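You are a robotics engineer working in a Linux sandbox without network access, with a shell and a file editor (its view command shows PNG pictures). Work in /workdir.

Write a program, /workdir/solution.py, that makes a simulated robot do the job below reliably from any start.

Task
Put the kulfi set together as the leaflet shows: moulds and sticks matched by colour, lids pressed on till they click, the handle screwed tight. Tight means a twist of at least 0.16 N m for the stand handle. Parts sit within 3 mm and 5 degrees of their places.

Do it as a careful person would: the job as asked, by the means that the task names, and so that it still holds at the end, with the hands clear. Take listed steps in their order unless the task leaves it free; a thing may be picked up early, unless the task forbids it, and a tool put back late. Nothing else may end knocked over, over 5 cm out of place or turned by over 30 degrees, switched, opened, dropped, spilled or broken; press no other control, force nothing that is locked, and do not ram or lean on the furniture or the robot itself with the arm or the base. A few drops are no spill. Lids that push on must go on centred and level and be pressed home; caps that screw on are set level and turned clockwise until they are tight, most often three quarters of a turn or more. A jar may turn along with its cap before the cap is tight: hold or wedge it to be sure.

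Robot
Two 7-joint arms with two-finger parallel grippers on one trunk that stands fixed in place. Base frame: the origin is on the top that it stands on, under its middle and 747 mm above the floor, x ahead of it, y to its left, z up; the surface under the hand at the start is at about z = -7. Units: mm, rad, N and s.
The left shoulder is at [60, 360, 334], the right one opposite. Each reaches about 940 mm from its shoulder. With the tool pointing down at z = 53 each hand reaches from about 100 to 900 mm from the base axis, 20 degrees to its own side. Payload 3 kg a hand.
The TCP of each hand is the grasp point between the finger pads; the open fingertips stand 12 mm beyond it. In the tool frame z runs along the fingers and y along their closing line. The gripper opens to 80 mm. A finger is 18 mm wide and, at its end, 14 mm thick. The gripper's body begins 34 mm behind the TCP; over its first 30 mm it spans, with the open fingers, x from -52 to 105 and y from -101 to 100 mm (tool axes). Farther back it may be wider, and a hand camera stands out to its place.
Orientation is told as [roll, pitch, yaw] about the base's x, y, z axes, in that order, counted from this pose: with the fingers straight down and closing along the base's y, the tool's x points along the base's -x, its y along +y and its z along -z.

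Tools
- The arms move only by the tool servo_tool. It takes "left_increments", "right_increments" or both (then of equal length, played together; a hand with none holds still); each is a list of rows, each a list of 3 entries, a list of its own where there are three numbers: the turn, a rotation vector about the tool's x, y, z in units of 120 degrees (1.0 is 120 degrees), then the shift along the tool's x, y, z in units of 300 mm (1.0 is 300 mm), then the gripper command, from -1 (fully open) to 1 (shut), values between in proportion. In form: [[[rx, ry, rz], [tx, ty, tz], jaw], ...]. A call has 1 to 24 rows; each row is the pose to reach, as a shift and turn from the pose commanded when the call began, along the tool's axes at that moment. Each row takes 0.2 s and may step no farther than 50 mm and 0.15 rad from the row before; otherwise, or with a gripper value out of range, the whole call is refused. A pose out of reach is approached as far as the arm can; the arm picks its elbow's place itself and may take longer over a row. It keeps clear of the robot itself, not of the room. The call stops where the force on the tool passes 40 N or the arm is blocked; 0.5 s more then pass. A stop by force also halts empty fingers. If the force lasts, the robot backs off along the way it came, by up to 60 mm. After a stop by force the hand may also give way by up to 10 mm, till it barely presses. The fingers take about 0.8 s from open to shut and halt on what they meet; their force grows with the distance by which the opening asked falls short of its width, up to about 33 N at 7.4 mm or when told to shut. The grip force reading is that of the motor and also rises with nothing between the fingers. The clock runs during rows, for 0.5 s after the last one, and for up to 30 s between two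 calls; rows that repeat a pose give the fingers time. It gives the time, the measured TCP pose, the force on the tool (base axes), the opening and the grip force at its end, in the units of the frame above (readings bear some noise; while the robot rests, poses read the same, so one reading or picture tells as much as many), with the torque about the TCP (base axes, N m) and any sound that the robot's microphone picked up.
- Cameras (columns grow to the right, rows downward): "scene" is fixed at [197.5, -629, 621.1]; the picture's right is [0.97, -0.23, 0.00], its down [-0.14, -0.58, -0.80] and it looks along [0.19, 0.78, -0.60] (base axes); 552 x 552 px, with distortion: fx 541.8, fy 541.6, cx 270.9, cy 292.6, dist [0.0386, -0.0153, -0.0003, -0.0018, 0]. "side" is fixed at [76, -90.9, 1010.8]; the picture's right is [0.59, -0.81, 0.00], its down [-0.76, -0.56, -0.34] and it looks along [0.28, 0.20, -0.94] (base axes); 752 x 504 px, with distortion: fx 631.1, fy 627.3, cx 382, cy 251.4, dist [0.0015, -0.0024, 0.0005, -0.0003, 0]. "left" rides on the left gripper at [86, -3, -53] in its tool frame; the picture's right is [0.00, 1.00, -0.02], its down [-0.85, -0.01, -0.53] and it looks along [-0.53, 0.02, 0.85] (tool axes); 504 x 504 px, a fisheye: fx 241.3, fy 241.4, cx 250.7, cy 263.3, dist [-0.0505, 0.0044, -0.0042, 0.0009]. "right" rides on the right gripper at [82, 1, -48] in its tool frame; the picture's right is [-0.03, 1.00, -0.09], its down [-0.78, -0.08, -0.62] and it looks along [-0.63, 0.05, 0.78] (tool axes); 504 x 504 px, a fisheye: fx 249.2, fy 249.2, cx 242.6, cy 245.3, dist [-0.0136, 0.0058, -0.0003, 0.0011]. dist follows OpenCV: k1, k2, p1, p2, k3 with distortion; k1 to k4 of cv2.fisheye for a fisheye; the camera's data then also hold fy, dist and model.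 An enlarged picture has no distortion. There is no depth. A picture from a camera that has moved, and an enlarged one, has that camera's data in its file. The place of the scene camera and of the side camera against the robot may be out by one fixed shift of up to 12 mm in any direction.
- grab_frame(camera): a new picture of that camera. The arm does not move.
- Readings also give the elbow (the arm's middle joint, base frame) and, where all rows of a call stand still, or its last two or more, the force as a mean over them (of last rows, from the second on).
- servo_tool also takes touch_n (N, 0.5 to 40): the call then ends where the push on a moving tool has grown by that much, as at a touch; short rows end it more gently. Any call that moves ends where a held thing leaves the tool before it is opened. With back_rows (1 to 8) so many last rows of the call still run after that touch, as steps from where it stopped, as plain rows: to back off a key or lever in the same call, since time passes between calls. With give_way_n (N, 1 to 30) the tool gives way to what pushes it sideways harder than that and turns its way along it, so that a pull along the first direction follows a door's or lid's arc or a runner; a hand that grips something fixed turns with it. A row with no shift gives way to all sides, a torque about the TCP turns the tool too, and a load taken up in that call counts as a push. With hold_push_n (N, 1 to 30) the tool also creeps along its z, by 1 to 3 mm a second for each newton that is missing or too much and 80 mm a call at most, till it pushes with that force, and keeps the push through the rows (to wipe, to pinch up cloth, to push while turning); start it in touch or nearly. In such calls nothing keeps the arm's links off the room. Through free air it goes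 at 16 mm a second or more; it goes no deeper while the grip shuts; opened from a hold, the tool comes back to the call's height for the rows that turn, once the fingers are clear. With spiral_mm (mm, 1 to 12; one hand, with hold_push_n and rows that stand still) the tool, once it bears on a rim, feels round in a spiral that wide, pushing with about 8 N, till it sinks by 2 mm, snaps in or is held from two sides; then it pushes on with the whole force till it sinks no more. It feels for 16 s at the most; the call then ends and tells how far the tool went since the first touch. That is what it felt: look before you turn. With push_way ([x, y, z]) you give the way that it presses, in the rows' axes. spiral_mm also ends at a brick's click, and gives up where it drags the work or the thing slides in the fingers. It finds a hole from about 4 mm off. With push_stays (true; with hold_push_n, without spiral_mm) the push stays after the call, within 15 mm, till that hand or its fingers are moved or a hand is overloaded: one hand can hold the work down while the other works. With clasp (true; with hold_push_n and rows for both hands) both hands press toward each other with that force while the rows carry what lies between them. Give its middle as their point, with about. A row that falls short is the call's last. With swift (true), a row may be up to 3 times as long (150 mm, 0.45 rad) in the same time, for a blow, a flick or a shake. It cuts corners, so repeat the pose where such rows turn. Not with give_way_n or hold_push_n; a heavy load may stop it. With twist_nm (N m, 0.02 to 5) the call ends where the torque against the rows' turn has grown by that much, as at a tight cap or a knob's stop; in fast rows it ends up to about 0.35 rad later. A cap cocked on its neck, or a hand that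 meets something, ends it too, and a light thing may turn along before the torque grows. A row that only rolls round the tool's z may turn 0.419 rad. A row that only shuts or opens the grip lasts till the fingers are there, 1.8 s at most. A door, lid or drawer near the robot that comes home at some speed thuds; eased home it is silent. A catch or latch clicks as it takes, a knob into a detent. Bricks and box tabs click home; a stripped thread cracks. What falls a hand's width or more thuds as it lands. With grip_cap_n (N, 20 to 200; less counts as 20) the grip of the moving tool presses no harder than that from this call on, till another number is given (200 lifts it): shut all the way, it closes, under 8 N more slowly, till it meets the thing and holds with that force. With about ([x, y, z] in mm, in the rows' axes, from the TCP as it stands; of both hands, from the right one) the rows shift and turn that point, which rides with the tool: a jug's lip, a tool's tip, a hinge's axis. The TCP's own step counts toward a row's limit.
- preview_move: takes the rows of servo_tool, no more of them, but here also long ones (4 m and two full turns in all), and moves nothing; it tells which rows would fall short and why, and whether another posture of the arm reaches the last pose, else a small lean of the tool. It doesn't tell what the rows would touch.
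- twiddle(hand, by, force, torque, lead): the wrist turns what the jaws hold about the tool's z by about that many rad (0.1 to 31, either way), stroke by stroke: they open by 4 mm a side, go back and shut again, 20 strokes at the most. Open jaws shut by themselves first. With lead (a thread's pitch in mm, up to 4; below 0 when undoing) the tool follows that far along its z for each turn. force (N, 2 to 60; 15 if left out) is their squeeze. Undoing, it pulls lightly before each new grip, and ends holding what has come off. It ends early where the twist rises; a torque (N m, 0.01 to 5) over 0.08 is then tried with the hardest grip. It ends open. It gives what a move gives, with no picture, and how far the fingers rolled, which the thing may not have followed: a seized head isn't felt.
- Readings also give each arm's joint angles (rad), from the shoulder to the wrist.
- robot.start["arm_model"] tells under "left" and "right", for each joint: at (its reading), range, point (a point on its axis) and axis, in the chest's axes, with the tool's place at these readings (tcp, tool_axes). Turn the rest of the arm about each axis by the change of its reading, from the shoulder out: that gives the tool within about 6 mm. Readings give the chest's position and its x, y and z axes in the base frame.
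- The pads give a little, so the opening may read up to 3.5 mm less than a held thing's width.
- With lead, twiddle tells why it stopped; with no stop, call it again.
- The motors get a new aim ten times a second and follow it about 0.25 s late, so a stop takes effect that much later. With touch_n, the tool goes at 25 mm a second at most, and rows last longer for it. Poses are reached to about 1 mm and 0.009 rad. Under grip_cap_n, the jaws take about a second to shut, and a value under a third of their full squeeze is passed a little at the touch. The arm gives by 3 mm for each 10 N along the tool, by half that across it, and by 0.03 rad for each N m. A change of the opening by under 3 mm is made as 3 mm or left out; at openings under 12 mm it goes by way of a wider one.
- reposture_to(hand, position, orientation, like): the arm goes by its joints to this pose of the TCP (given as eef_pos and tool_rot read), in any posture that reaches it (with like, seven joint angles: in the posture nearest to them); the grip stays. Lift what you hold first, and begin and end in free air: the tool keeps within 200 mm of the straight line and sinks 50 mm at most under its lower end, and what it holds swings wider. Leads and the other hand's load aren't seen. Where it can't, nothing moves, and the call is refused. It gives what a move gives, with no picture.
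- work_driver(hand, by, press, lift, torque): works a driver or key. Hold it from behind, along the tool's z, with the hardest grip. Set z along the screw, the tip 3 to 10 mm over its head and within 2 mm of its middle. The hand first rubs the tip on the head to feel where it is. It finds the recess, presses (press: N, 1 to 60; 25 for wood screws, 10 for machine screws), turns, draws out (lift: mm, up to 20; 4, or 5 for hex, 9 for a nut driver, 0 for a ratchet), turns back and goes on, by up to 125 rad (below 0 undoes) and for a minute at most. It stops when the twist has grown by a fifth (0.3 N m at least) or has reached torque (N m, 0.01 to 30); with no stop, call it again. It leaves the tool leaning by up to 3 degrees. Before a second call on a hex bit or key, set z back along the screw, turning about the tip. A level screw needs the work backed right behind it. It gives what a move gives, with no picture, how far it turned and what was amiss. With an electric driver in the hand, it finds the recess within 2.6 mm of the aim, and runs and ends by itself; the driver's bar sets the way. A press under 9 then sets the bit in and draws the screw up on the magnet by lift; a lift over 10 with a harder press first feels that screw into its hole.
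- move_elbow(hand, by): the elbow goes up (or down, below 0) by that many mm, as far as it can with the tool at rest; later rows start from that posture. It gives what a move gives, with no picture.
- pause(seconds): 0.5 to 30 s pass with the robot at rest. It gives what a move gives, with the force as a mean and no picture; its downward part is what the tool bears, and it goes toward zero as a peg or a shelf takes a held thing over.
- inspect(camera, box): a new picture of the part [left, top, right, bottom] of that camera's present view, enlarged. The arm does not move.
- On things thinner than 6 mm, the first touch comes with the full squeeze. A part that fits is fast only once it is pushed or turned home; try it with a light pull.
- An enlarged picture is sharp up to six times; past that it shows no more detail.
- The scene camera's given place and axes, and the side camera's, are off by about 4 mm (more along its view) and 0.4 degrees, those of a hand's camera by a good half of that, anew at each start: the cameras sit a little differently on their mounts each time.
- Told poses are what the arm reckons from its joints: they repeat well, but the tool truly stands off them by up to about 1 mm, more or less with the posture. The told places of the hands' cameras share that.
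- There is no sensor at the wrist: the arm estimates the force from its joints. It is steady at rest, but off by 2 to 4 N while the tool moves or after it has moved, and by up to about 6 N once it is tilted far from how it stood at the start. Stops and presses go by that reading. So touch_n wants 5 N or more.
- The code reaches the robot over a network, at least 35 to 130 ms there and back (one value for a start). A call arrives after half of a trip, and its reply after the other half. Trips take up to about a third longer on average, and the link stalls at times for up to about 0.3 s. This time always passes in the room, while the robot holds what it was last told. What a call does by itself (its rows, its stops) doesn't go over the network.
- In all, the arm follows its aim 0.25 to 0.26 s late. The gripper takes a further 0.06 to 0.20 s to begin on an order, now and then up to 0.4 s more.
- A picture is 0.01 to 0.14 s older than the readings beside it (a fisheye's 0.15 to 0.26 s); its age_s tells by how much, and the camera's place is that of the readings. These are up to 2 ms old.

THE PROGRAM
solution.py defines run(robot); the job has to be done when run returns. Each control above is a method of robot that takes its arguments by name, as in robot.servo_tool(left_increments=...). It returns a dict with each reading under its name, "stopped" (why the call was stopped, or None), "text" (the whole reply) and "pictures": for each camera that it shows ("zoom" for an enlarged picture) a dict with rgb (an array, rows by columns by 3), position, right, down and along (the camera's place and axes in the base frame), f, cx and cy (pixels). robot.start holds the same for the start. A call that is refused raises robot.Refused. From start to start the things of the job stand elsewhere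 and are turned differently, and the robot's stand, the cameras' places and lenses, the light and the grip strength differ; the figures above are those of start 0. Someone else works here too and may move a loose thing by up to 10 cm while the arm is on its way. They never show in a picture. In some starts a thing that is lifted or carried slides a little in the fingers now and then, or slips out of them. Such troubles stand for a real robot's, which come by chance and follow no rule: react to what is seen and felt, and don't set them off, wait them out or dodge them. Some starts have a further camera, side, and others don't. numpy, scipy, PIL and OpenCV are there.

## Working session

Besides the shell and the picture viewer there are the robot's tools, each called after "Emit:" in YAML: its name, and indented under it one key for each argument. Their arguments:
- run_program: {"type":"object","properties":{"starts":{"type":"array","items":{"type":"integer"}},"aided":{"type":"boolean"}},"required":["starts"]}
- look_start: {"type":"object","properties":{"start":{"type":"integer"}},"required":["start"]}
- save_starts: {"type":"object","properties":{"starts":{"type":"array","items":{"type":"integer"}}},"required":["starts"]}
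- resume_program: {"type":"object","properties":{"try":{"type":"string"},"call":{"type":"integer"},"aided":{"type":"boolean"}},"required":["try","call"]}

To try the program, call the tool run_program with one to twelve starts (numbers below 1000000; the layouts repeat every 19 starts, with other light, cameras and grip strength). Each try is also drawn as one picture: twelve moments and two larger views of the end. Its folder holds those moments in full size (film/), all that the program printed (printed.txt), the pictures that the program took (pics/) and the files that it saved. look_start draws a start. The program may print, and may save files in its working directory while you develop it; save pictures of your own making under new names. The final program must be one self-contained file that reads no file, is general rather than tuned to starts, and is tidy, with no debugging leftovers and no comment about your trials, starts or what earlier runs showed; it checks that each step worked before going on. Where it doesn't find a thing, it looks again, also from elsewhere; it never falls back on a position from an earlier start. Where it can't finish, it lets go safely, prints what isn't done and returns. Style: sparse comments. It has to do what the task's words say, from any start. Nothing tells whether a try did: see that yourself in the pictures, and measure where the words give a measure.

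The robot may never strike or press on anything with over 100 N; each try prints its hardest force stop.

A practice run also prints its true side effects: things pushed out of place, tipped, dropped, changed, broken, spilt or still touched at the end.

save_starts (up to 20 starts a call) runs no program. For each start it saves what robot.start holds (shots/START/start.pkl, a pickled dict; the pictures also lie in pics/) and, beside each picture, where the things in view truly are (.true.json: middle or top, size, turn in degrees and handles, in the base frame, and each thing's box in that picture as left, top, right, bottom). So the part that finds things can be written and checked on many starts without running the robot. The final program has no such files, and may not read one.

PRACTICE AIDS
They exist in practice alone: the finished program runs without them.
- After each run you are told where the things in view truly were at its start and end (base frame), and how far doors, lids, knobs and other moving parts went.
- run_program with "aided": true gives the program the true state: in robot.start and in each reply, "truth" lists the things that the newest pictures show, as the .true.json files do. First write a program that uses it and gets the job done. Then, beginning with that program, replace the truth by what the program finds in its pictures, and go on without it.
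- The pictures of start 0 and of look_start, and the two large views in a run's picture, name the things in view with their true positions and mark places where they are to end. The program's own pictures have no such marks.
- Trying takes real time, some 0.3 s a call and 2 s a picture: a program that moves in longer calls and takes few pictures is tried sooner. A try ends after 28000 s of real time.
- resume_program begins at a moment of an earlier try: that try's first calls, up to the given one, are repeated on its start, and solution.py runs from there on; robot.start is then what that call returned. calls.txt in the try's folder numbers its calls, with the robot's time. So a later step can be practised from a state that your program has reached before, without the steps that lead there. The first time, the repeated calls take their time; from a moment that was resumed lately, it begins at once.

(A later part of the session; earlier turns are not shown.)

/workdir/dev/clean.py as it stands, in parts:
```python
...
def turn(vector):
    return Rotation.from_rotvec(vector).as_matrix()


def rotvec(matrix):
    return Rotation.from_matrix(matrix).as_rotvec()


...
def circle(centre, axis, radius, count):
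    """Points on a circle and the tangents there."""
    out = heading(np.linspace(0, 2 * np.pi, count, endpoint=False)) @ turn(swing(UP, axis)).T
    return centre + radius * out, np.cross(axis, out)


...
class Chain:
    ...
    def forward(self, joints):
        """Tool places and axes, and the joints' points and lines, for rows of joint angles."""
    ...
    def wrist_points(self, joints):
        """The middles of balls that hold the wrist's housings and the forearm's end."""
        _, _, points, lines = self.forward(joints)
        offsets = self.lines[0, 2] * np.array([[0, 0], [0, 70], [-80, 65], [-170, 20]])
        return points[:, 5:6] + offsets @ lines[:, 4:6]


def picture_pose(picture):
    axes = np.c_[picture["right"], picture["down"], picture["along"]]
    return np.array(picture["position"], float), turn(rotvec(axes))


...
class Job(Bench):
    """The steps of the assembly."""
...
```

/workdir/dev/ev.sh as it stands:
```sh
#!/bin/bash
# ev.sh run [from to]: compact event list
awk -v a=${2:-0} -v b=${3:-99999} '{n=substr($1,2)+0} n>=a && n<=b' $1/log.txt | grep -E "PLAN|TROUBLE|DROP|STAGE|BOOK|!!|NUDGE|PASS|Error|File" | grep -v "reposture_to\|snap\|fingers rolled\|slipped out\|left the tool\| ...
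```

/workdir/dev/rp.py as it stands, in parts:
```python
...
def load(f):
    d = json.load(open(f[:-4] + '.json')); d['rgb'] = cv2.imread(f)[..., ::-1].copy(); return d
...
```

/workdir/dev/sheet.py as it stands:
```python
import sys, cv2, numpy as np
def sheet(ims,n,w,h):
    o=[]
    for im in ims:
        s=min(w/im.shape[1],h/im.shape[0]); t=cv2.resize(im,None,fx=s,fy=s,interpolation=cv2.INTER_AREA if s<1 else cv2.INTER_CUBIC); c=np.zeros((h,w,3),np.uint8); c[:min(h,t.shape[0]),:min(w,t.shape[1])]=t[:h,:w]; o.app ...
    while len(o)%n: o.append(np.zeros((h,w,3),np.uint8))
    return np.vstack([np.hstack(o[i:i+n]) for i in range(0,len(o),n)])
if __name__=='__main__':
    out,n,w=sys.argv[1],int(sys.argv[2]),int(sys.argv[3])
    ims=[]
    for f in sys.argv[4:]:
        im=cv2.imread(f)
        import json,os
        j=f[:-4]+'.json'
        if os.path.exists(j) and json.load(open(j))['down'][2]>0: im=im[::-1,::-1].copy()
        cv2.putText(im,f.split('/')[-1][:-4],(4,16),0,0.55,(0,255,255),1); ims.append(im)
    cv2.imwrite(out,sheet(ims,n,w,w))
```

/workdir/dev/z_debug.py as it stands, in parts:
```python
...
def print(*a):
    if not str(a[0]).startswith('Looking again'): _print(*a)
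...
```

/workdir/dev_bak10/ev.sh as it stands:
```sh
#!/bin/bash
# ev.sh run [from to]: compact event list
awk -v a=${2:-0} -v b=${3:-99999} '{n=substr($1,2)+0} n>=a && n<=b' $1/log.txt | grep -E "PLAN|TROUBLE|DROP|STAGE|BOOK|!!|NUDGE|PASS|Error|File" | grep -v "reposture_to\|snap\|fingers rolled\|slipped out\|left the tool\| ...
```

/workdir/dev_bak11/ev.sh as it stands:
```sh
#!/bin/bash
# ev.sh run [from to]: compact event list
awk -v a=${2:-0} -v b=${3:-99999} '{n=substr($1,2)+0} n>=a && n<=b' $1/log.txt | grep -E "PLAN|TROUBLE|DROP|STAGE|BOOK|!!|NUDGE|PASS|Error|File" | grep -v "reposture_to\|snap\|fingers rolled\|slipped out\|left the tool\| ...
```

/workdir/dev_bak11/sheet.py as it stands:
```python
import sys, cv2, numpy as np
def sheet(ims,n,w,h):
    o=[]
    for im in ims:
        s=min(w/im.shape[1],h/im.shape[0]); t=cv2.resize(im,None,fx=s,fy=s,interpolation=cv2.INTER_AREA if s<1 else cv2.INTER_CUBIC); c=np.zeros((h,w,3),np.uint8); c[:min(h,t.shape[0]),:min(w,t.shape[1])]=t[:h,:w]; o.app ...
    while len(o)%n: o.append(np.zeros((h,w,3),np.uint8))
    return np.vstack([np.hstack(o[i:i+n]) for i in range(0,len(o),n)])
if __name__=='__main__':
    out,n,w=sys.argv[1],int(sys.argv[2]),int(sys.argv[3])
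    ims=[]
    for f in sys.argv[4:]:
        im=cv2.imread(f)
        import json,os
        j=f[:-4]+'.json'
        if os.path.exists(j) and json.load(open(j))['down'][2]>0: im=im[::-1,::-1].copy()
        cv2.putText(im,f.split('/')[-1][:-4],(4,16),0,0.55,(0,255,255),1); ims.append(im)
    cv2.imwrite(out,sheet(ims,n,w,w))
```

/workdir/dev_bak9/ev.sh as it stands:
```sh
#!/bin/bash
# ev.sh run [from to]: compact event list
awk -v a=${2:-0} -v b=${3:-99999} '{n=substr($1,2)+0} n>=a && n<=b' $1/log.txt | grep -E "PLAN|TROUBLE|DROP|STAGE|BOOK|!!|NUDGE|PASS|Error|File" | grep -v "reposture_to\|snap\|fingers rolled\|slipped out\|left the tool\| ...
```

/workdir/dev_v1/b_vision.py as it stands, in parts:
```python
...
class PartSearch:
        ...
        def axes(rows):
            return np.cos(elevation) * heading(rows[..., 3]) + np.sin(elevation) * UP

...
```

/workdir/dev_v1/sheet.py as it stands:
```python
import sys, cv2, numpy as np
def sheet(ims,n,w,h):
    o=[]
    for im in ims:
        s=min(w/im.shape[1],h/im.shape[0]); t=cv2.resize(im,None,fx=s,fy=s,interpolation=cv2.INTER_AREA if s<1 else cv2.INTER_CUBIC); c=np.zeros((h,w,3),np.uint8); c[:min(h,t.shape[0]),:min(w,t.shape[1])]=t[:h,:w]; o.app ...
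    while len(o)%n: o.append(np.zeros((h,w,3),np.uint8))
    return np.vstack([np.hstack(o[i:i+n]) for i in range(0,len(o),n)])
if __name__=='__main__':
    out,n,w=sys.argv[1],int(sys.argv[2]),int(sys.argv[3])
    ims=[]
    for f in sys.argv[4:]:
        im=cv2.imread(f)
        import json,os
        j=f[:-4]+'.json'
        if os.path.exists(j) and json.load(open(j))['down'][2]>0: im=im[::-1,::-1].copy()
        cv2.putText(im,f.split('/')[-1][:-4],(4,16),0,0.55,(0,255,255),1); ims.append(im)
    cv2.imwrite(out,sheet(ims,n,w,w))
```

Emit:
run_program:
  starts: [205,206,207,208,209,210,211,212,213,214]
  aided: true

```text
start 205: the simulator could not run this start; take another

start 206: the simulator could not run this start; take another

start 207: the program ran to its end; ended at 1812 s after 1087 calls; force stops 0; side effects: pressed on wallx+ with the arm or base; picture: runs/049_start207/film.png
truly, at the start (base frame, mm): kulfi stand middle [304.0, -117.0, 34.0], turned 75.0 degrees; yellow kulfi mould middle [291.0, -273.0, 37.0], turned 159.0 degrees; yellow kulfi stick middle [462.0, 229.0, 53.0], turned -90.0 degrees; green kulfi mould middle [364.0, -300.0, 37.0], turned -153.0 degrees; green kulfi stick middle [463.0, 145.0, 53.0], turned -90.0 degrees; pink kulfi mould middle [257.0, -437.0, 37.0], turned 64.0 degrees; pink kulfi stick middle [461.0, 271.0, 53.0], turned -90.0 degrees; yellow kulfi mould middle [263.0, -349.0, 37.0], turned 47.0 degrees; yellow kulfi stick middle [462.0, 103.0, 53.0], turned -90.0 degrees; green kulfi mould middle [353.0, -448.0, 37.0], turned 122.0 degrees; green kulfi stick middle [462.0, 61.0, 53.0], turned -90.0 degrees; pink kulfi mould middle [349.0, -394.0, 37.0], turned 42.0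 degrees; pink kulfi stick middle [462.0, 187.0, 53.0], turned -90.0 degrees; stand handle middle [425.0, -399.0, 42.0], turned 139.0 degrees; mould lid middle [409.0, 157.0, 5.0], turned -69.0 degrees; mould lid middle [280.0, 234.0, 5.0], turned 114.0 degrees
truly, at the end (base frame, mm): kulfi stand middle [305.0, -119.0, 34.0], turned 75.0 degrees; yellow kulfi mould middle [321.0, -59.0, 41.0], turned -167.0 degrees; yellow kulfi stick middle [322.0, -60.0, 72.0], turned -61.0 degrees; green kulfi mould middle [347.0, -163.0, 41.0], turned -162.0 degrees; green kulfi stick middle [348.0, -163.0, 72.0], turned -75.0 degrees; pink kulfi mould middle [245.0, -134.0, 41.0], turned -155.0 degrees; pink kulfi stick middle [246.0, -133.0, 72.0], turned -175.0 degrees; yellow kulfi mould middle [288.0, -177.0, 41.0], turned 15.0 degrees; yellow kulfi stick middle [288.0, -177.0, 72.0], turned -119.0 degrees; green kulfi mould middle [261.0, -76.0, 41.0], turned -57.0 degrees; green kulfi stick middle [261.0, -76.0, 72.0], turned 115.0 degrees; pink kulfi mould middle [364.0, -104.0, 41.0], turned 167.0 degrees; pink kulfi stick middle [364.0, -104.0, 72.0], turned -54.0 degrees; stand handle middle [305.0, -119.0, 110.0], turned 66.0 degrees; mould lid middle [261.0, -76.0, 82.0], turned 142.0 degrees; mould lid middle [245.0, -134.0, 82.0], turned 3.0 degrees
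The kulfi set is assembled.
calls 1087 time 1812.2

start 208: the simulator could not run this start; take another

start 209: the program ran to its end; ended at 1786 s after 1043 calls; force stops 0; side effects: none; picture: runs/049_start209/film.png
truly, at the start (base frame, mm): kulfi stand middle [300.0, 173.0, 35.0], turned -106.0 degrees; yellow kulfi mould middle [272.0, 309.0, 38.0], turned -29.0 degrees; yellow kulfi stick middle [455.0, -49.0, 53.0], turned -94.0 degrees; green kulfi mould middle [385.0, 516.0, 38.0], turned 75.0 degrees; green kulfi stick middle [451.0, -135.0, 53.0], turned -94.0 degrees; pink kulfi mould middle [253.0, 530.0, 38.0], turned -145.0 degrees; pink kulfi stick middle [459.0, -8.0, 53.0], turned -94.0 degrees; yellow kulfi mould middle [263.0, 432.0, 38.0], turned -12.0 degrees; yellow kulfi stick middle [448.0, -176.0, 53.0], turned -94.0 degrees; green kulfi mould middle [361.0, 348.0, 38.0], turned -81.0 degrees; green kulfi stick middle [445.0, -219.0, 53.0], turned -94.0 degrees; pink kulfi mould middle [412.0, 418.0, 38.0], turned 82.0 degrees; pink kulfi stick middle [454.0, -91.0, 53.0], turned -94.0 degrees; stand handle middle [465.0, 389.0, 43.0], turned 29.0 degrees; mould lid middle [347.0, -88.0, 5.0], turned -54.0 degrees; mould lid middle [260.0, -33.0, 5.0], turned -8.0 degrees
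truly, at the end (base frame, mm): kulfi stand middle [300.0, 173.0, 35.0], turned -106.0 degrees; yellow kulfi mould middle [283.0, 114.0, 41.0], turned -76.0 degrees; yellow kulfi stick middle [318.0, 233.0, 73.0], turned -101.0 degrees; green kulfi mould middle [342.0, 128.0, 41.0], turned 41.0 degrees; green kulfi stick middle [342.0, 128.0, 73.0], turned -71.0 degrees; pink kulfi mould middle [239.0, 158.0, 41.0], turned 48.0 degrees; pink kulfi stick middle [239.0, 159.0, 73.0], turned 30.0 degrees; yellow kulfi mould middle [317.0, 232.0, 41.0], turned -35.0 degrees; yellow kulfi stick middle [282.0, 115.0, 73.0], turned 103.0 degrees; green kulfi mould middle [257.0, 217.0, 41.0], turned 130.0 degrees; green kulfi stick middle [257.0, 218.0, 73.0], turned -30.0 degrees; pink kulfi mould middle [360.0, 188.0, 41.0], turned 129.0 degrees; pink kulfi stick middle [360.0, 188.0, 73.0], turned -61.0 degrees; stand handle middle [300.0, 173.0, 111.0], turned -155.0 degrees; mould lid middle [317.0, 232.0, 82.0], turned 43.0 degrees; mould lid middle [360.0, 188.0, 82.0], turned -13.0 degrees
The kulfi set is assembled.
calls 1043 time 1786.1

start 210: the simulator could not run this start; take another

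start 211: the simulator could not run this start; take another

start 212: the program ran to its end; ended at 1915 s after 1090 calls; force stops 0; side effects: none; picture: runs/049_start212/film.png
truly, at the start (base frame, mm): kulfi stand middle [322.0, 139.0, 33.0], turned -73.0 degrees; yellow kulfi mould middle [290.0, 348.0, 36.0], turned -11.0 degrees; yellow kulfi stick middle [444.0, -68.0, 51.0], turned -90.0 degrees; green kulfi mould middle [366.0, 334.0, 36.0], turned 129.0 degrees; green kulfi stick middle [442.0, -151.0, 51.0], turned -90.0 degrees; pink kulfi mould middle [401.0, 451.0, 36.0], turned -125.0 degrees; pink kulfi stick middle [443.0, -28.0, 51.0], turned -90.0 degrees; yellow kulfi mould middle [344.0, 528.0, 36.0], turned -57.0 degrees; yellow kulfi stick middle [443.0, -191.0, 51.0], turned -90.0 degrees; green kulfi mould middle [331.0, 396.0, 36.0], turned 33.0 degrees; green kulfi stick middle [444.0, -234.0, 51.0], turned -90.0 degrees; pink kulfi mould middle [408.0, 524.0, 36.0], turned 121.0 degrees; pink kulfi stick middle [443.0, -108.0, 51.0], turned -90.0 degrees; stand handle middle [477.0, 383.0, 41.0], turned 0.0 degrees; mould lid middle [346.0, -111.0, 4.0], turned -14.0 degrees; mould lid middle [274.0, -25.0, 4.0], turned -118.0 degrees
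truly, at the end (base frame, mm): kulfi stand middle [323.0, 135.0, 33.0], turned -80.0 degrees; yellow kulfi mould middle [313.0, 195.0, 40.0], turned -64.0 degrees; yellow kulfi stick middle [335.0, 76.0, 70.0], turned -167.0 degrees; green kulfi mould middle [266.0, 156.0, 40.0], turned 54.0 degrees; green kulfi stick middle [381.0, 116.0, 70.0], turned 30.0 degrees; pink kulfi mould middle [277.0, 97.0, 40.0], turned 113.0 degrees; pink kulfi stick middle [369.0, 175.0, 70.0], turned -83.0 degrees; yellow kulfi mould middle [334.0, 76.0, 40.0], turned -123.0 degrees; yellow kulfi stick middle [313.0, 195.0, 70.0], turned -68.0 degrees; green kulfi mould middle [380.0, 116.0, 40.0], turned 78.0 degrees; green kulfi stick middle [266.0, 156.0, 70.0], turned 22.0 degrees; pink kulfi mould middle [369.0, 175.0, 40.0], turned 91.0 degrees; pink kulfi stick middle [277.0, 96.0, 70.0], turned -142.0 degrees; stand handle middle [323.0, 135.0, 108.0], turned -113.0 degrees; mould lid middle [313.0, 195.0, 80.0], turned 91.0 degrees; mould lid middle [369.0, 175.0, 80.0], turned -111.0 degrees
The kulfi set is assembled.
calls 1090 time 1915.0

start 213: the simulator could not run this start; take another

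start 214: the simulator could not run this start; take another
```

```bash
cd /workdir; df -h . /tmp | cat; free -m; du -sh runs; ls -d runs/049*; ps aux --sort=-%mem | head -4 | cut -c1-160; dev/ev.sh runs/049_start207 | grep -v "home" | awk '/DROP|TROUBLE|!!|loose|STAGE|SHOVE|REMOVE|az/' | cut -c1-160; cat dev/wall.py
```

```text
Filesystem      Size  Used Avail Use% Mounted on
/dev/vda        252G   16G   67G  19% /
/dev/vda        252G   16G   67G  19% /
               total        used        free      shared  buff/cache   available
Mem:            3984         418        3191          13         670        3566
Swap:              0           0           0
14G	runs
runs/049_start205
runs/049_start206
runs/049_start207
runs/049_start208
runs/049_start209
runs/049_start210
runs/049_start211
runs/049_start212
runs/049_start213
runs/049_start214
USER       PID %CPU %MEM    VSZ   RSS TTY      STAT START   TIME COMMAND
root         1  0.5  0.3  67748 15068 ?        S<Ll Jan04   9:12 /process_api --firecracker-init --addr 0.0.0.0:2024 --max-ws-buffer-size 32768 --block-local-co
agent    30095  0.0  0.1   7112  4240 ?        R    18:41   0:00 ps aux --sort=-%mem
513 DROP white-lid [409 156 205]
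534 TROUBLE the left arm was stopped on its way
588 BOOK white-lid loose [ 38 46 -80] tilt0
614 STAGE white-lid [300 68 -4]
690 STAGE white-lid [300 70 -4]
760 STAGE white-lid [ 452 -462 -4]
843 BOOK white-lid loose [ 115 -268 -75] tilt0
import sys,pickle; sys.path.insert(0,'/workdir/dev')
from clean import *
tiles=[]
for s in range(19):
    st=pickle.load(open(f'/workdir/shots/{s}/start.pkl','rb'))
    p=st['pictures']['right']; c=Camera(p,*picture_pose(p))
    xs=np.arange(900,500,-2.); ys=np.arange(-200,-450,-2.)
    g=np.stack(np.broadcast_arrays(xs[:,None],ys[None],-4.),-1)
    im=np.ascontiguousarray(sample(p['rgb'],c.project(g)))
    im=np.clip(im*1.5,0,255).astype(np.uint8)
    for x in range(550,900,50):
        r=(900-x)//2; cv2.line(im,(0,r),(10,r),(255,0,0)); cv2.putText(im,str(x),(12,r+4),0,.35,(255,255,0))
    cv2.putText(im,str(s),(90,14),0,.5,(255,0,0)); tiles.append(im)
    print(s,st['left_eef_pos'],st['right_eef_pos'])
tiles.append(0*tiles[0])
cv2.imwrite('/workdir/my/a.png',np.vstack([np.hstack(tiles[:10]),np.hstack(tiles[10:])])[...,::-1])
```

```bash
cd /workdir && ls runs/049_start205 runs/049_start213; grep "^\[5[0-3][0-9] " runs/049_start207/log.txt | grep -v refined | cut -c1-330; sed -n 510,540p runs/049_start207/calls.txt | tr '\n' ';'; sed -n 1420,1440p dev/clean.py; sed -n 1467,1482p dev/clean.py
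```

```text
runs/049_start205:
pics
printed.txt
solution.py

runs/049_start213:
pics
printed.txt
solution.py
[503 864s]   fit locate white lid q0.94 d[ 2.4  2.7 -1.1] tilt0.0/0.0 err[ 0.4 -0.3  0.2] tt0
[503 864s]   fit locate white lid q0.93 d[-0.  0. -0.] tilt0.0/0.0 err[ 0.4 -0.3  0.2] tt0
[507 871s]   fit locate white lid q0.95 d[ 0.2  0.1 -0.4] tilt0.0/0.0 err[ 0.6 -0.2 -0.2] tt0
[507 871s]   fit locate white lid q0.95 d[-0. -0. -0.] tilt0.0/0.0 err[ 0.5 -0.2 -0.2] tt0
[509 875s]   feel 6 touch left over [ 0.1 -0.5  3.1] F [-1.8  0.   1.3]
[511 877s]   width 12.9 q [0.6, 0.36, -0.04, 2.66, 0.14, 0.13, -2.59]
[513 881s] DROP white lid [409.6 156.7 205.6]
[514 886s]   !! servo_tool  ['heard: thud']
[515 888s] TROUBLE the white lid slipped out of the fingers
[533 915s]   !! servo_tool stopped in row 8 (left hand): the arm was blocked (forearm on something outside) []
[534 916s] TROUBLE the left arm was stopped on its way
510 875.7 s servo_tool;511 877.1 s servo_tool;512 878.8 s servo_tool;513 881.3 s servo_tool;514 886.2 s servo_tool;515 887.5 s servo_tool;516 888.4 s servo_tool;517 892.6 s servo_tool;518 893.4 s servo_tool;519 895.0 s servo_tool;520 896.2 s pause;521 896.4 s grab_frame;522 897.3 s servo_tool;523 899.5 s servo_tool;524 900.3 s servo_tool;525 901.5 s pause;526 901.6 s grab_frame;527 902.5 s servo_tool;528 904.8 s servo_tool;529 905.6 s servo_tool;530 906.8 s pause;531 906.9 s grab_frame;532 907.8 s servo_tool;533 914.7 s servo_tool;534 915.9 s servo_tool;535 916.8 s servo_tool;536 921.2 s servo_tool;537 922.1 s servo_tool;538 923.3 s pause;539 923.4 s grab_frame;540 924.3 s servo_tool;    def vantage_poses(self, arm, point, count):
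        """Tool poses from which the camera sees the point in ways as different as can be."""
        yaw, pitch, distance = (v.ravel() for v in np.meshgrid(np.radians(np.arange(0, 360, 15)),
                                                               [-0.15, 0.2, 0.45], [200, 300]))
        axes = np.array([tool_axes(*angles) for angles in zip(yaw, pitch)])
        places = point - distance[:, None] * (axes @ arm.eye_axes[:, 2]) - axes @ arm.eye
        points = places[:, None] + np.vstack(arm.surface(80)) @ axes.swapaxes(1, 2)
        relief = self.relief()
        places[:, 2] += np.maximum(relief.headroom(points), 0)
        joints, ease = arm.reach(places, axes)
        rows = np.flatnonzero((ease > 0.3) & relief.admits(points) & (points[..., 0].max(1) < relief.far + 100))
        if len(rows) < count:
            return []
        traits = np.c_[axes.reshape(-1, 9), 3 * pitch, distance / 80][rows]
        chosen = [0]
        while len(chosen) < count:
            chosen.append(np.linalg.norm(traits[:, None] - traits[chosen], axis=2).min(1).argmax())
        return [(places[row], axes[row]) for row in sorted(rows[chosen], key=lambda row: joints[row, 6])]

    def calibrate(self):
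        """Measures the stand's place and size, and the errors of the hand cameras' given places."""
    def survey(self):
        """Looks over the whole table and finds the stand and the loose parts."""
        views, sure = [], [part for part in self.loose if part not in self.unsure]
        for ahead, offsets in ((70, (390, 240, 90)), (170, (430, 300, 160, 30))):
            for arm in sorted(self.arms, key=lambda arm: arm in self.parked):
                for offset in offsets[::-1] if arm not in self.parked else offsets:
                    place = [max(self.middle[0], 310) + ahead, self.middle[1] + arm.outward * offset, 260]
                    self.bring(arm, place, tool_axes(0, 0.35))
                    views.append(self.overview(arm))
            if self.spot_stand(views) and self.spot_parts(views, sure):
                break
        if self.views is not views:
            raise Trouble("the stand is nowhere to be seen")

    def spot_parts(self, views, sure):
        """Tells whether all parts show. Those that have moved or could not be taken need a closer look."""
```

View /workdir/runs/049_start207/film.png

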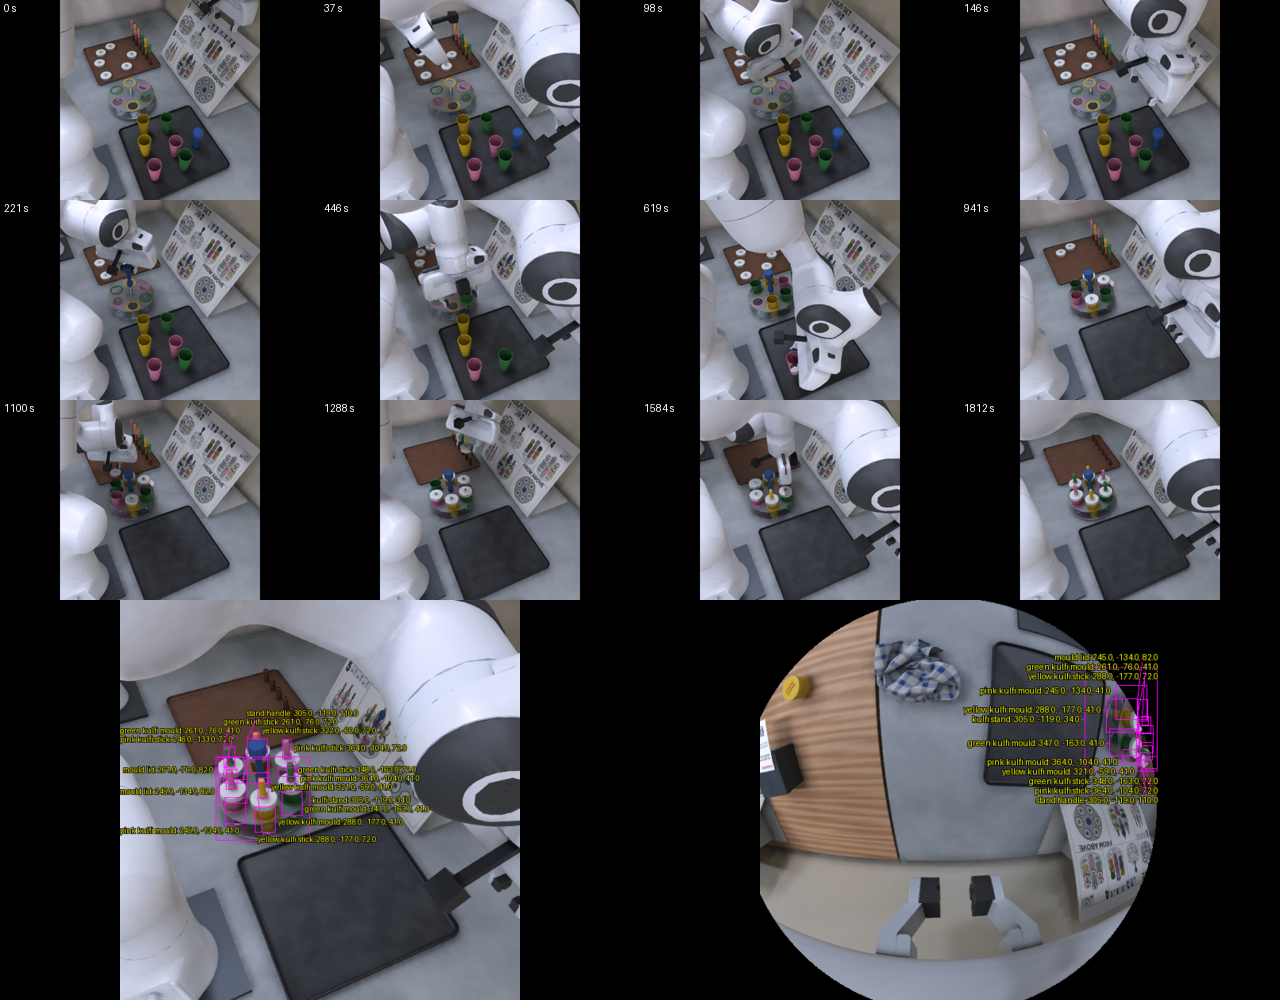

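```bash
cd /workdir && cat > solution.py <<'E'
def show(r): print(r['time'], r['left_joint angles'], r['left_eef_pos'], r['left_tool_rot'], r['left_elbow'], r['left_contact_force'], r.get('stopped'))
def run(robot):
    show(robot.start)
    robot.grab_frame(camera='scene')
    try: robot.grab_frame(camera='side')
    except robot.Refused: pass
E
```

```text
(no output)
```

Emit:
resume_program:
  try: "049_start207"
  call: 533

```text
start 207: the program ran to its end; ended at 915 s after 2 calls; force stops 0; side effects: pressed on wallx+ with the arm or base; picture: runs/050_start207/film.png
truly, at the start (base frame, mm): kulfi stand middle [304.0, -117.0, 34.0], turned 75.0 degrees; yellow kulfi mould middle [291.0, -273.0, 37.0], turned 159.0 degrees; yellow kulfi stick middle [462.0, 229.0, 53.0], turned -90.0 degrees; green kulfi mould middle [364.0, -300.0, 37.0], turned -153.0 degrees; green kulfi stick middle [463.0, 145.0, 53.0], turned -90.0 degrees; pink kulfi mould middle [257.0, -437.0, 37.0], turned 64.0 degrees; pink kulfi stick middle [461.0, 271.0, 53.0], turned -90.0 degrees; yellow kulfi mould middle [263.0, -349.0, 37.0], turned 47.0 degrees; yellow kulfi stick middle [462.0, 103.0, 53.0], turned -90.0 degrees; green kulfi mould middle [353.0, -448.0, 37.0], turned 122.0 degrees; green kulfi stick middle [462.0, 61.0, 53.0], turned -90.0 degrees; pink kulfi mould middle [349.0, -394.0, 37.0], turned 42.0 degrees; pink kulfi stick middle [462.0, 187.0, 53.0], turned -90.0 degrees; stand handle middle [425.0, -399.0, 42.0], turned 139.0 degrees; mould lid middle [409.0, 157.0, 5.0], turned -69.0 degrees; mould lid middle [280.0, 234.0, 5.0], turned 114.0 degrees
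truly, at the end (base frame, mm): kulfi stand middle [304.0, -119.0, 34.0], turned 75.0 degrees; yellow kulfi mould middle [321.0, -59.0, 41.0], turned -167.0 degrees; yellow kulfi stick middle [461.0, 229.0, 53.0], turned -90.0 degrees; green kulfi mould middle [347.0, -163.0, 41.0], turned -161.0 degrees; green kulfi stick middle [463.0, 145.0, 53.0], turned -90.0 degrees; pink kulfi mould middle [246.0, -134.0, 41.0], turned -156.0 degrees; pink kulfi stick middle [461.0, 272.0, 53.0], turned -90.0 degrees; yellow kulfi mould middle [288.0, -177.0, 41.0], turned 15.0 degrees; yellow kulfi stick middle [462.0, 103.0, 53.0], turned -90.0 degrees; green kulfi mould middle [262.0, -75.0, 41.0], turned -56.0 degrees; green kulfi stick middle [462.0, 61.0, 53.0], turned -90.0 degrees; pink kulfi mould middle [364.0, -104.0, 41.0], turned 167.0 degrees; pink kulfi stick middle [462.0, 187.0, 53.0], turned -90.0 degrees; stand handle middle [304.0, -119.0, 110.0], turned 66.0 degrees; mould lid middle [402.0, -58.0, 1.0], turned -6.0 degrees; mould lid middle [280.0, 234.0, 5.0], turned 114.0 degrees
914.7 [0.407, -0.36, -0.367, 2.527, -0.141, 0.998, 0.143] [473.3, 347.5, 292.6] [-0.005, 0.04, -0.002] [36.0, 402.9, 657.0] [0.7, -1.1, -0.2] stopped in row 8 (left hand): the arm was blocked (forearm on something outside); the commanded pose is now the measured one
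```

```bash
cd /workdir && ls runs/050_start207/pics/ shots/17/pics; python dev/sheet.py my/a.png 2 640 $(ls runs/050_start207/pics/00[12]*.png) shots/17/pics/*left.png shots/17/pics/*scene.png; python - <<'E'
import sys; sys.path.insert(0,'dev')
from t8 import *
st=pickle.load(open('shots/17/start.pkl','rb')); J=Job(types.SimpleNamespace(start=st)); a=J.arms[0]
q=np.array([[0.407,-0.36,-0.367,2.527,-0.141,0.998,0.143]]); p,_,pts,ln=a.chain.forward(q)
print(pts[0],100*ln[0],a.chain.wrist_points(q)); print(st['left_joint angles'],st['left_elbow'],st['left_eef_pos'])
E
```

```text
runs/050_start207/pics/:
582_scene.json
582_scene.png
583_side.json
583_side.png

shots/17/pics:
000_left.json
000_left.png
000_left.true.json
000_right.json
000_right.png
000_right.true.json
000_scene.json
000_scene.png
000_scene.true.json
000_side.json
000_side.png
000_side.true.json
[[ 60. 360. 334.]
 [ 60. 360. 334.]
 [-42. 404. 630.]
 [ 36. 403. 657.]
 [395. 361. 503.]
 [395. 361. 503.]
 [477. 348. 392.]] [[   0.    0. -100.]
 [  40.   92.    0.]
 [  32.  -14.  -94.]
 [   6.   99.  -13.]
 [ -81.   12.   57.]
 [  14.   99.   -1.]
 [   4.    1.  100.]] [[[395. 361. 503.]
  [385. 292. 504.]
  [321. 307. 550.]
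  [254. 362. 601.]]]
[0.134, -0.339, 0.124, 2.395, 0.045, 1.082, 0.229] [32.1, 354.0, 659.1] [484.0, 243.8, 344.9]ls: cannot access 'runs/050_start207/pics/00[12]*.png': No such file or directory
```

View /workdir/my/a.png

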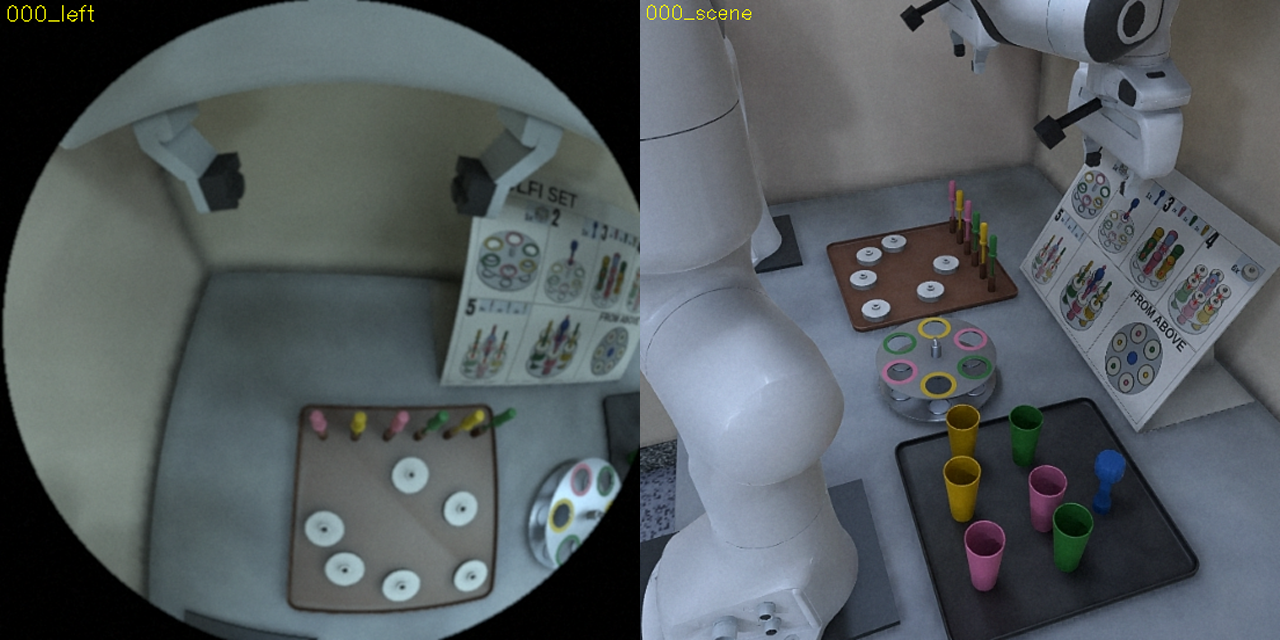

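```bash
cd /workdir && cat > dev/el.py <<'E'
from t8 import *
import re
st=pickle.load(open('shots/17/start.pkl','rb')); J=Job(types.SimpleNamespace(start=st)); C=J.arms[0].chain
def track(q,place,axes,n=30):
    p0,a0=[v[0] for v in C.forward(q[None])[:2]]; s=rotvec(axes@a0.T); out=[]
    for t in np.r_[np.linspace(0,1,n),1,1]:
        p,a,pts,ln=[v[0] for v in C.forward(q[None])]
        Jm=np.c_[np.cross(ln,p-pts),200*ln].T
        q=q+np.linalg.pinv(Jm)@np.r_[p0+t*(place-p0)-p,200*rotvec(turn(t*s)@a0@a.T)]; out.append(pts[3,1])
    return q,max(out)
if __name__=='__main__':
  np.set_printoptions(precision=2)
  for run in sorted(glob.glob('runs/*')):
    if int(run.split('start')[1])%19!=17 or not glob.glob(run+'/log.txt') or run<'runs/019': continue
    side=None;o=[]
    for l in open(run+'/log.txt'):
        if 'PLAN' in l: side=' left ' in l; k=l.split('PLAN')[1].split()[1]
        if side and 'width' in l and ' q ' in l:
            q=np.array(eval(l.split(' q ')[1])); p,a=[v[0] for v in C.forward(q[None])[:2]]
            q2,y=track(q,np.r_[p[:2],210 if k=='lid' else 280],a); o.append(f'{k[0]}{y:.0f}({q[0]-q[2]:.1f})')
    print(run[5:],*o)
E
python dev/el.py; python dev/sheet.py my/a.png 2 640 runs/050_start207/pics/*.png
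```

```text
019_start112 m170(0.7) l338(0.5) l356(0.5) l381(0.3) l350(0.6) l375(-0.0) s318(0.1) s347(-0.1) s352(-0.1) s338(-0.2) s338(0.0) s321(0.4)
020_start131 m173(0.7)
026_start150 l344(0.6) l378(0.2) l380(0.2) l359(0.6) w215(0.6) w182(0.6) w294(0.4) w195(0.7)
027_start169 m173(0.7) l337(0.5) l357(0.6) l407(0.6) l412(0.7) l400(0.7) s363(0.9) s347(0.8) s368(0.6) s380(0.5) s323(0.5) s359(0.5)
045_start188 m162(0.6) l337(0.5) l369(0.1) l368(0.6) l370(0.2) l361(0.6) l336(0.3) s341(-0.2) s345(-0.2) s323(-0.4) s330(-0.3) s318(-0.0) s320(0.2)
049_start207 m203(0.7) l343(0.6) l364(0.6) l414(0.6) l421(0.9) l374(0.9) s344(0.7) s367(0.6) s381(0.5) s326(0.8) s375(0.9) s359(0.7)
```

View /workdir/my/a.png

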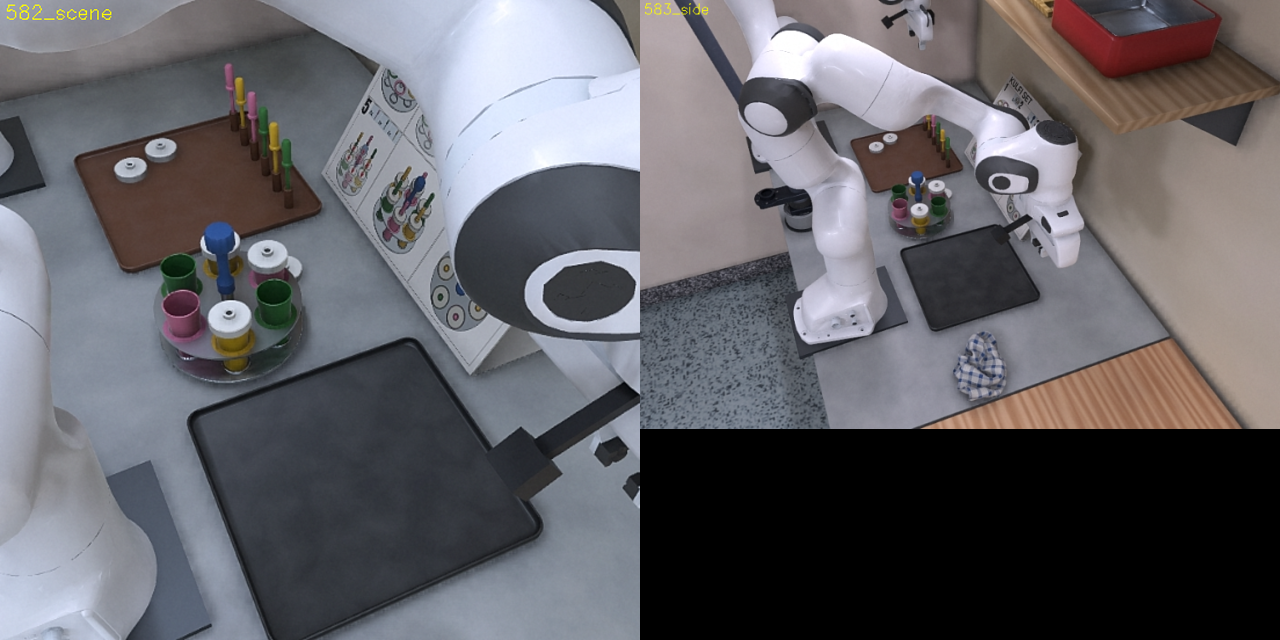

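```bash
cd /workdir && cat > dev/el2.py <<'E'
from t8 import *
ims=[]
for s in (0,2,6,9,13,17):
    st=pickle.load(open(f'shots/{s}/start.pkl','rb')); J=Job(types.SimpleNamespace(start=st))
    if s==0:
        for a in J.arms: print(a.side,100*a.chain.lines[[0,3,4,5]])
    if 'side' not in st['pictures']: continue
    p=st['pictures']['side']; pos,ax=picture_pose(p); im=p['rgb'][...,::-1].copy()
    for a in J.arms:
        pts=a.chain.forward(a.joints[None])[2][0]
        for b,col,r in [(b,(0,0,255),60) for b in a.chain.wrist_points(a.joints[None])[0]]+[(pts[3],(255,0,0),55)]:
            c=(b-pos)@ax; cv2.circle(im,(int(p['cx']+p['f']*c[0]/c[2]),int(p['cy']+p['f']*c[1]/c[2])),int(abs(r*p['f']/c[2])),col,1)
    ims.append(im)
cv2.imwrite('my/a.png',sheet(ims[:4],2,700,470))
E
python dev/el2.py
```

```text
left [[   0.    0. -100.]
 [  28.   96.   -1.]
 [ -79.   23.   57.]
 [  29.   96.    0.]]
right [[  0.   0. 100.]
 [-18.  98.  -2.]
 [ 79.  14. -60.]
 [-17.  99.  -0.]]
```

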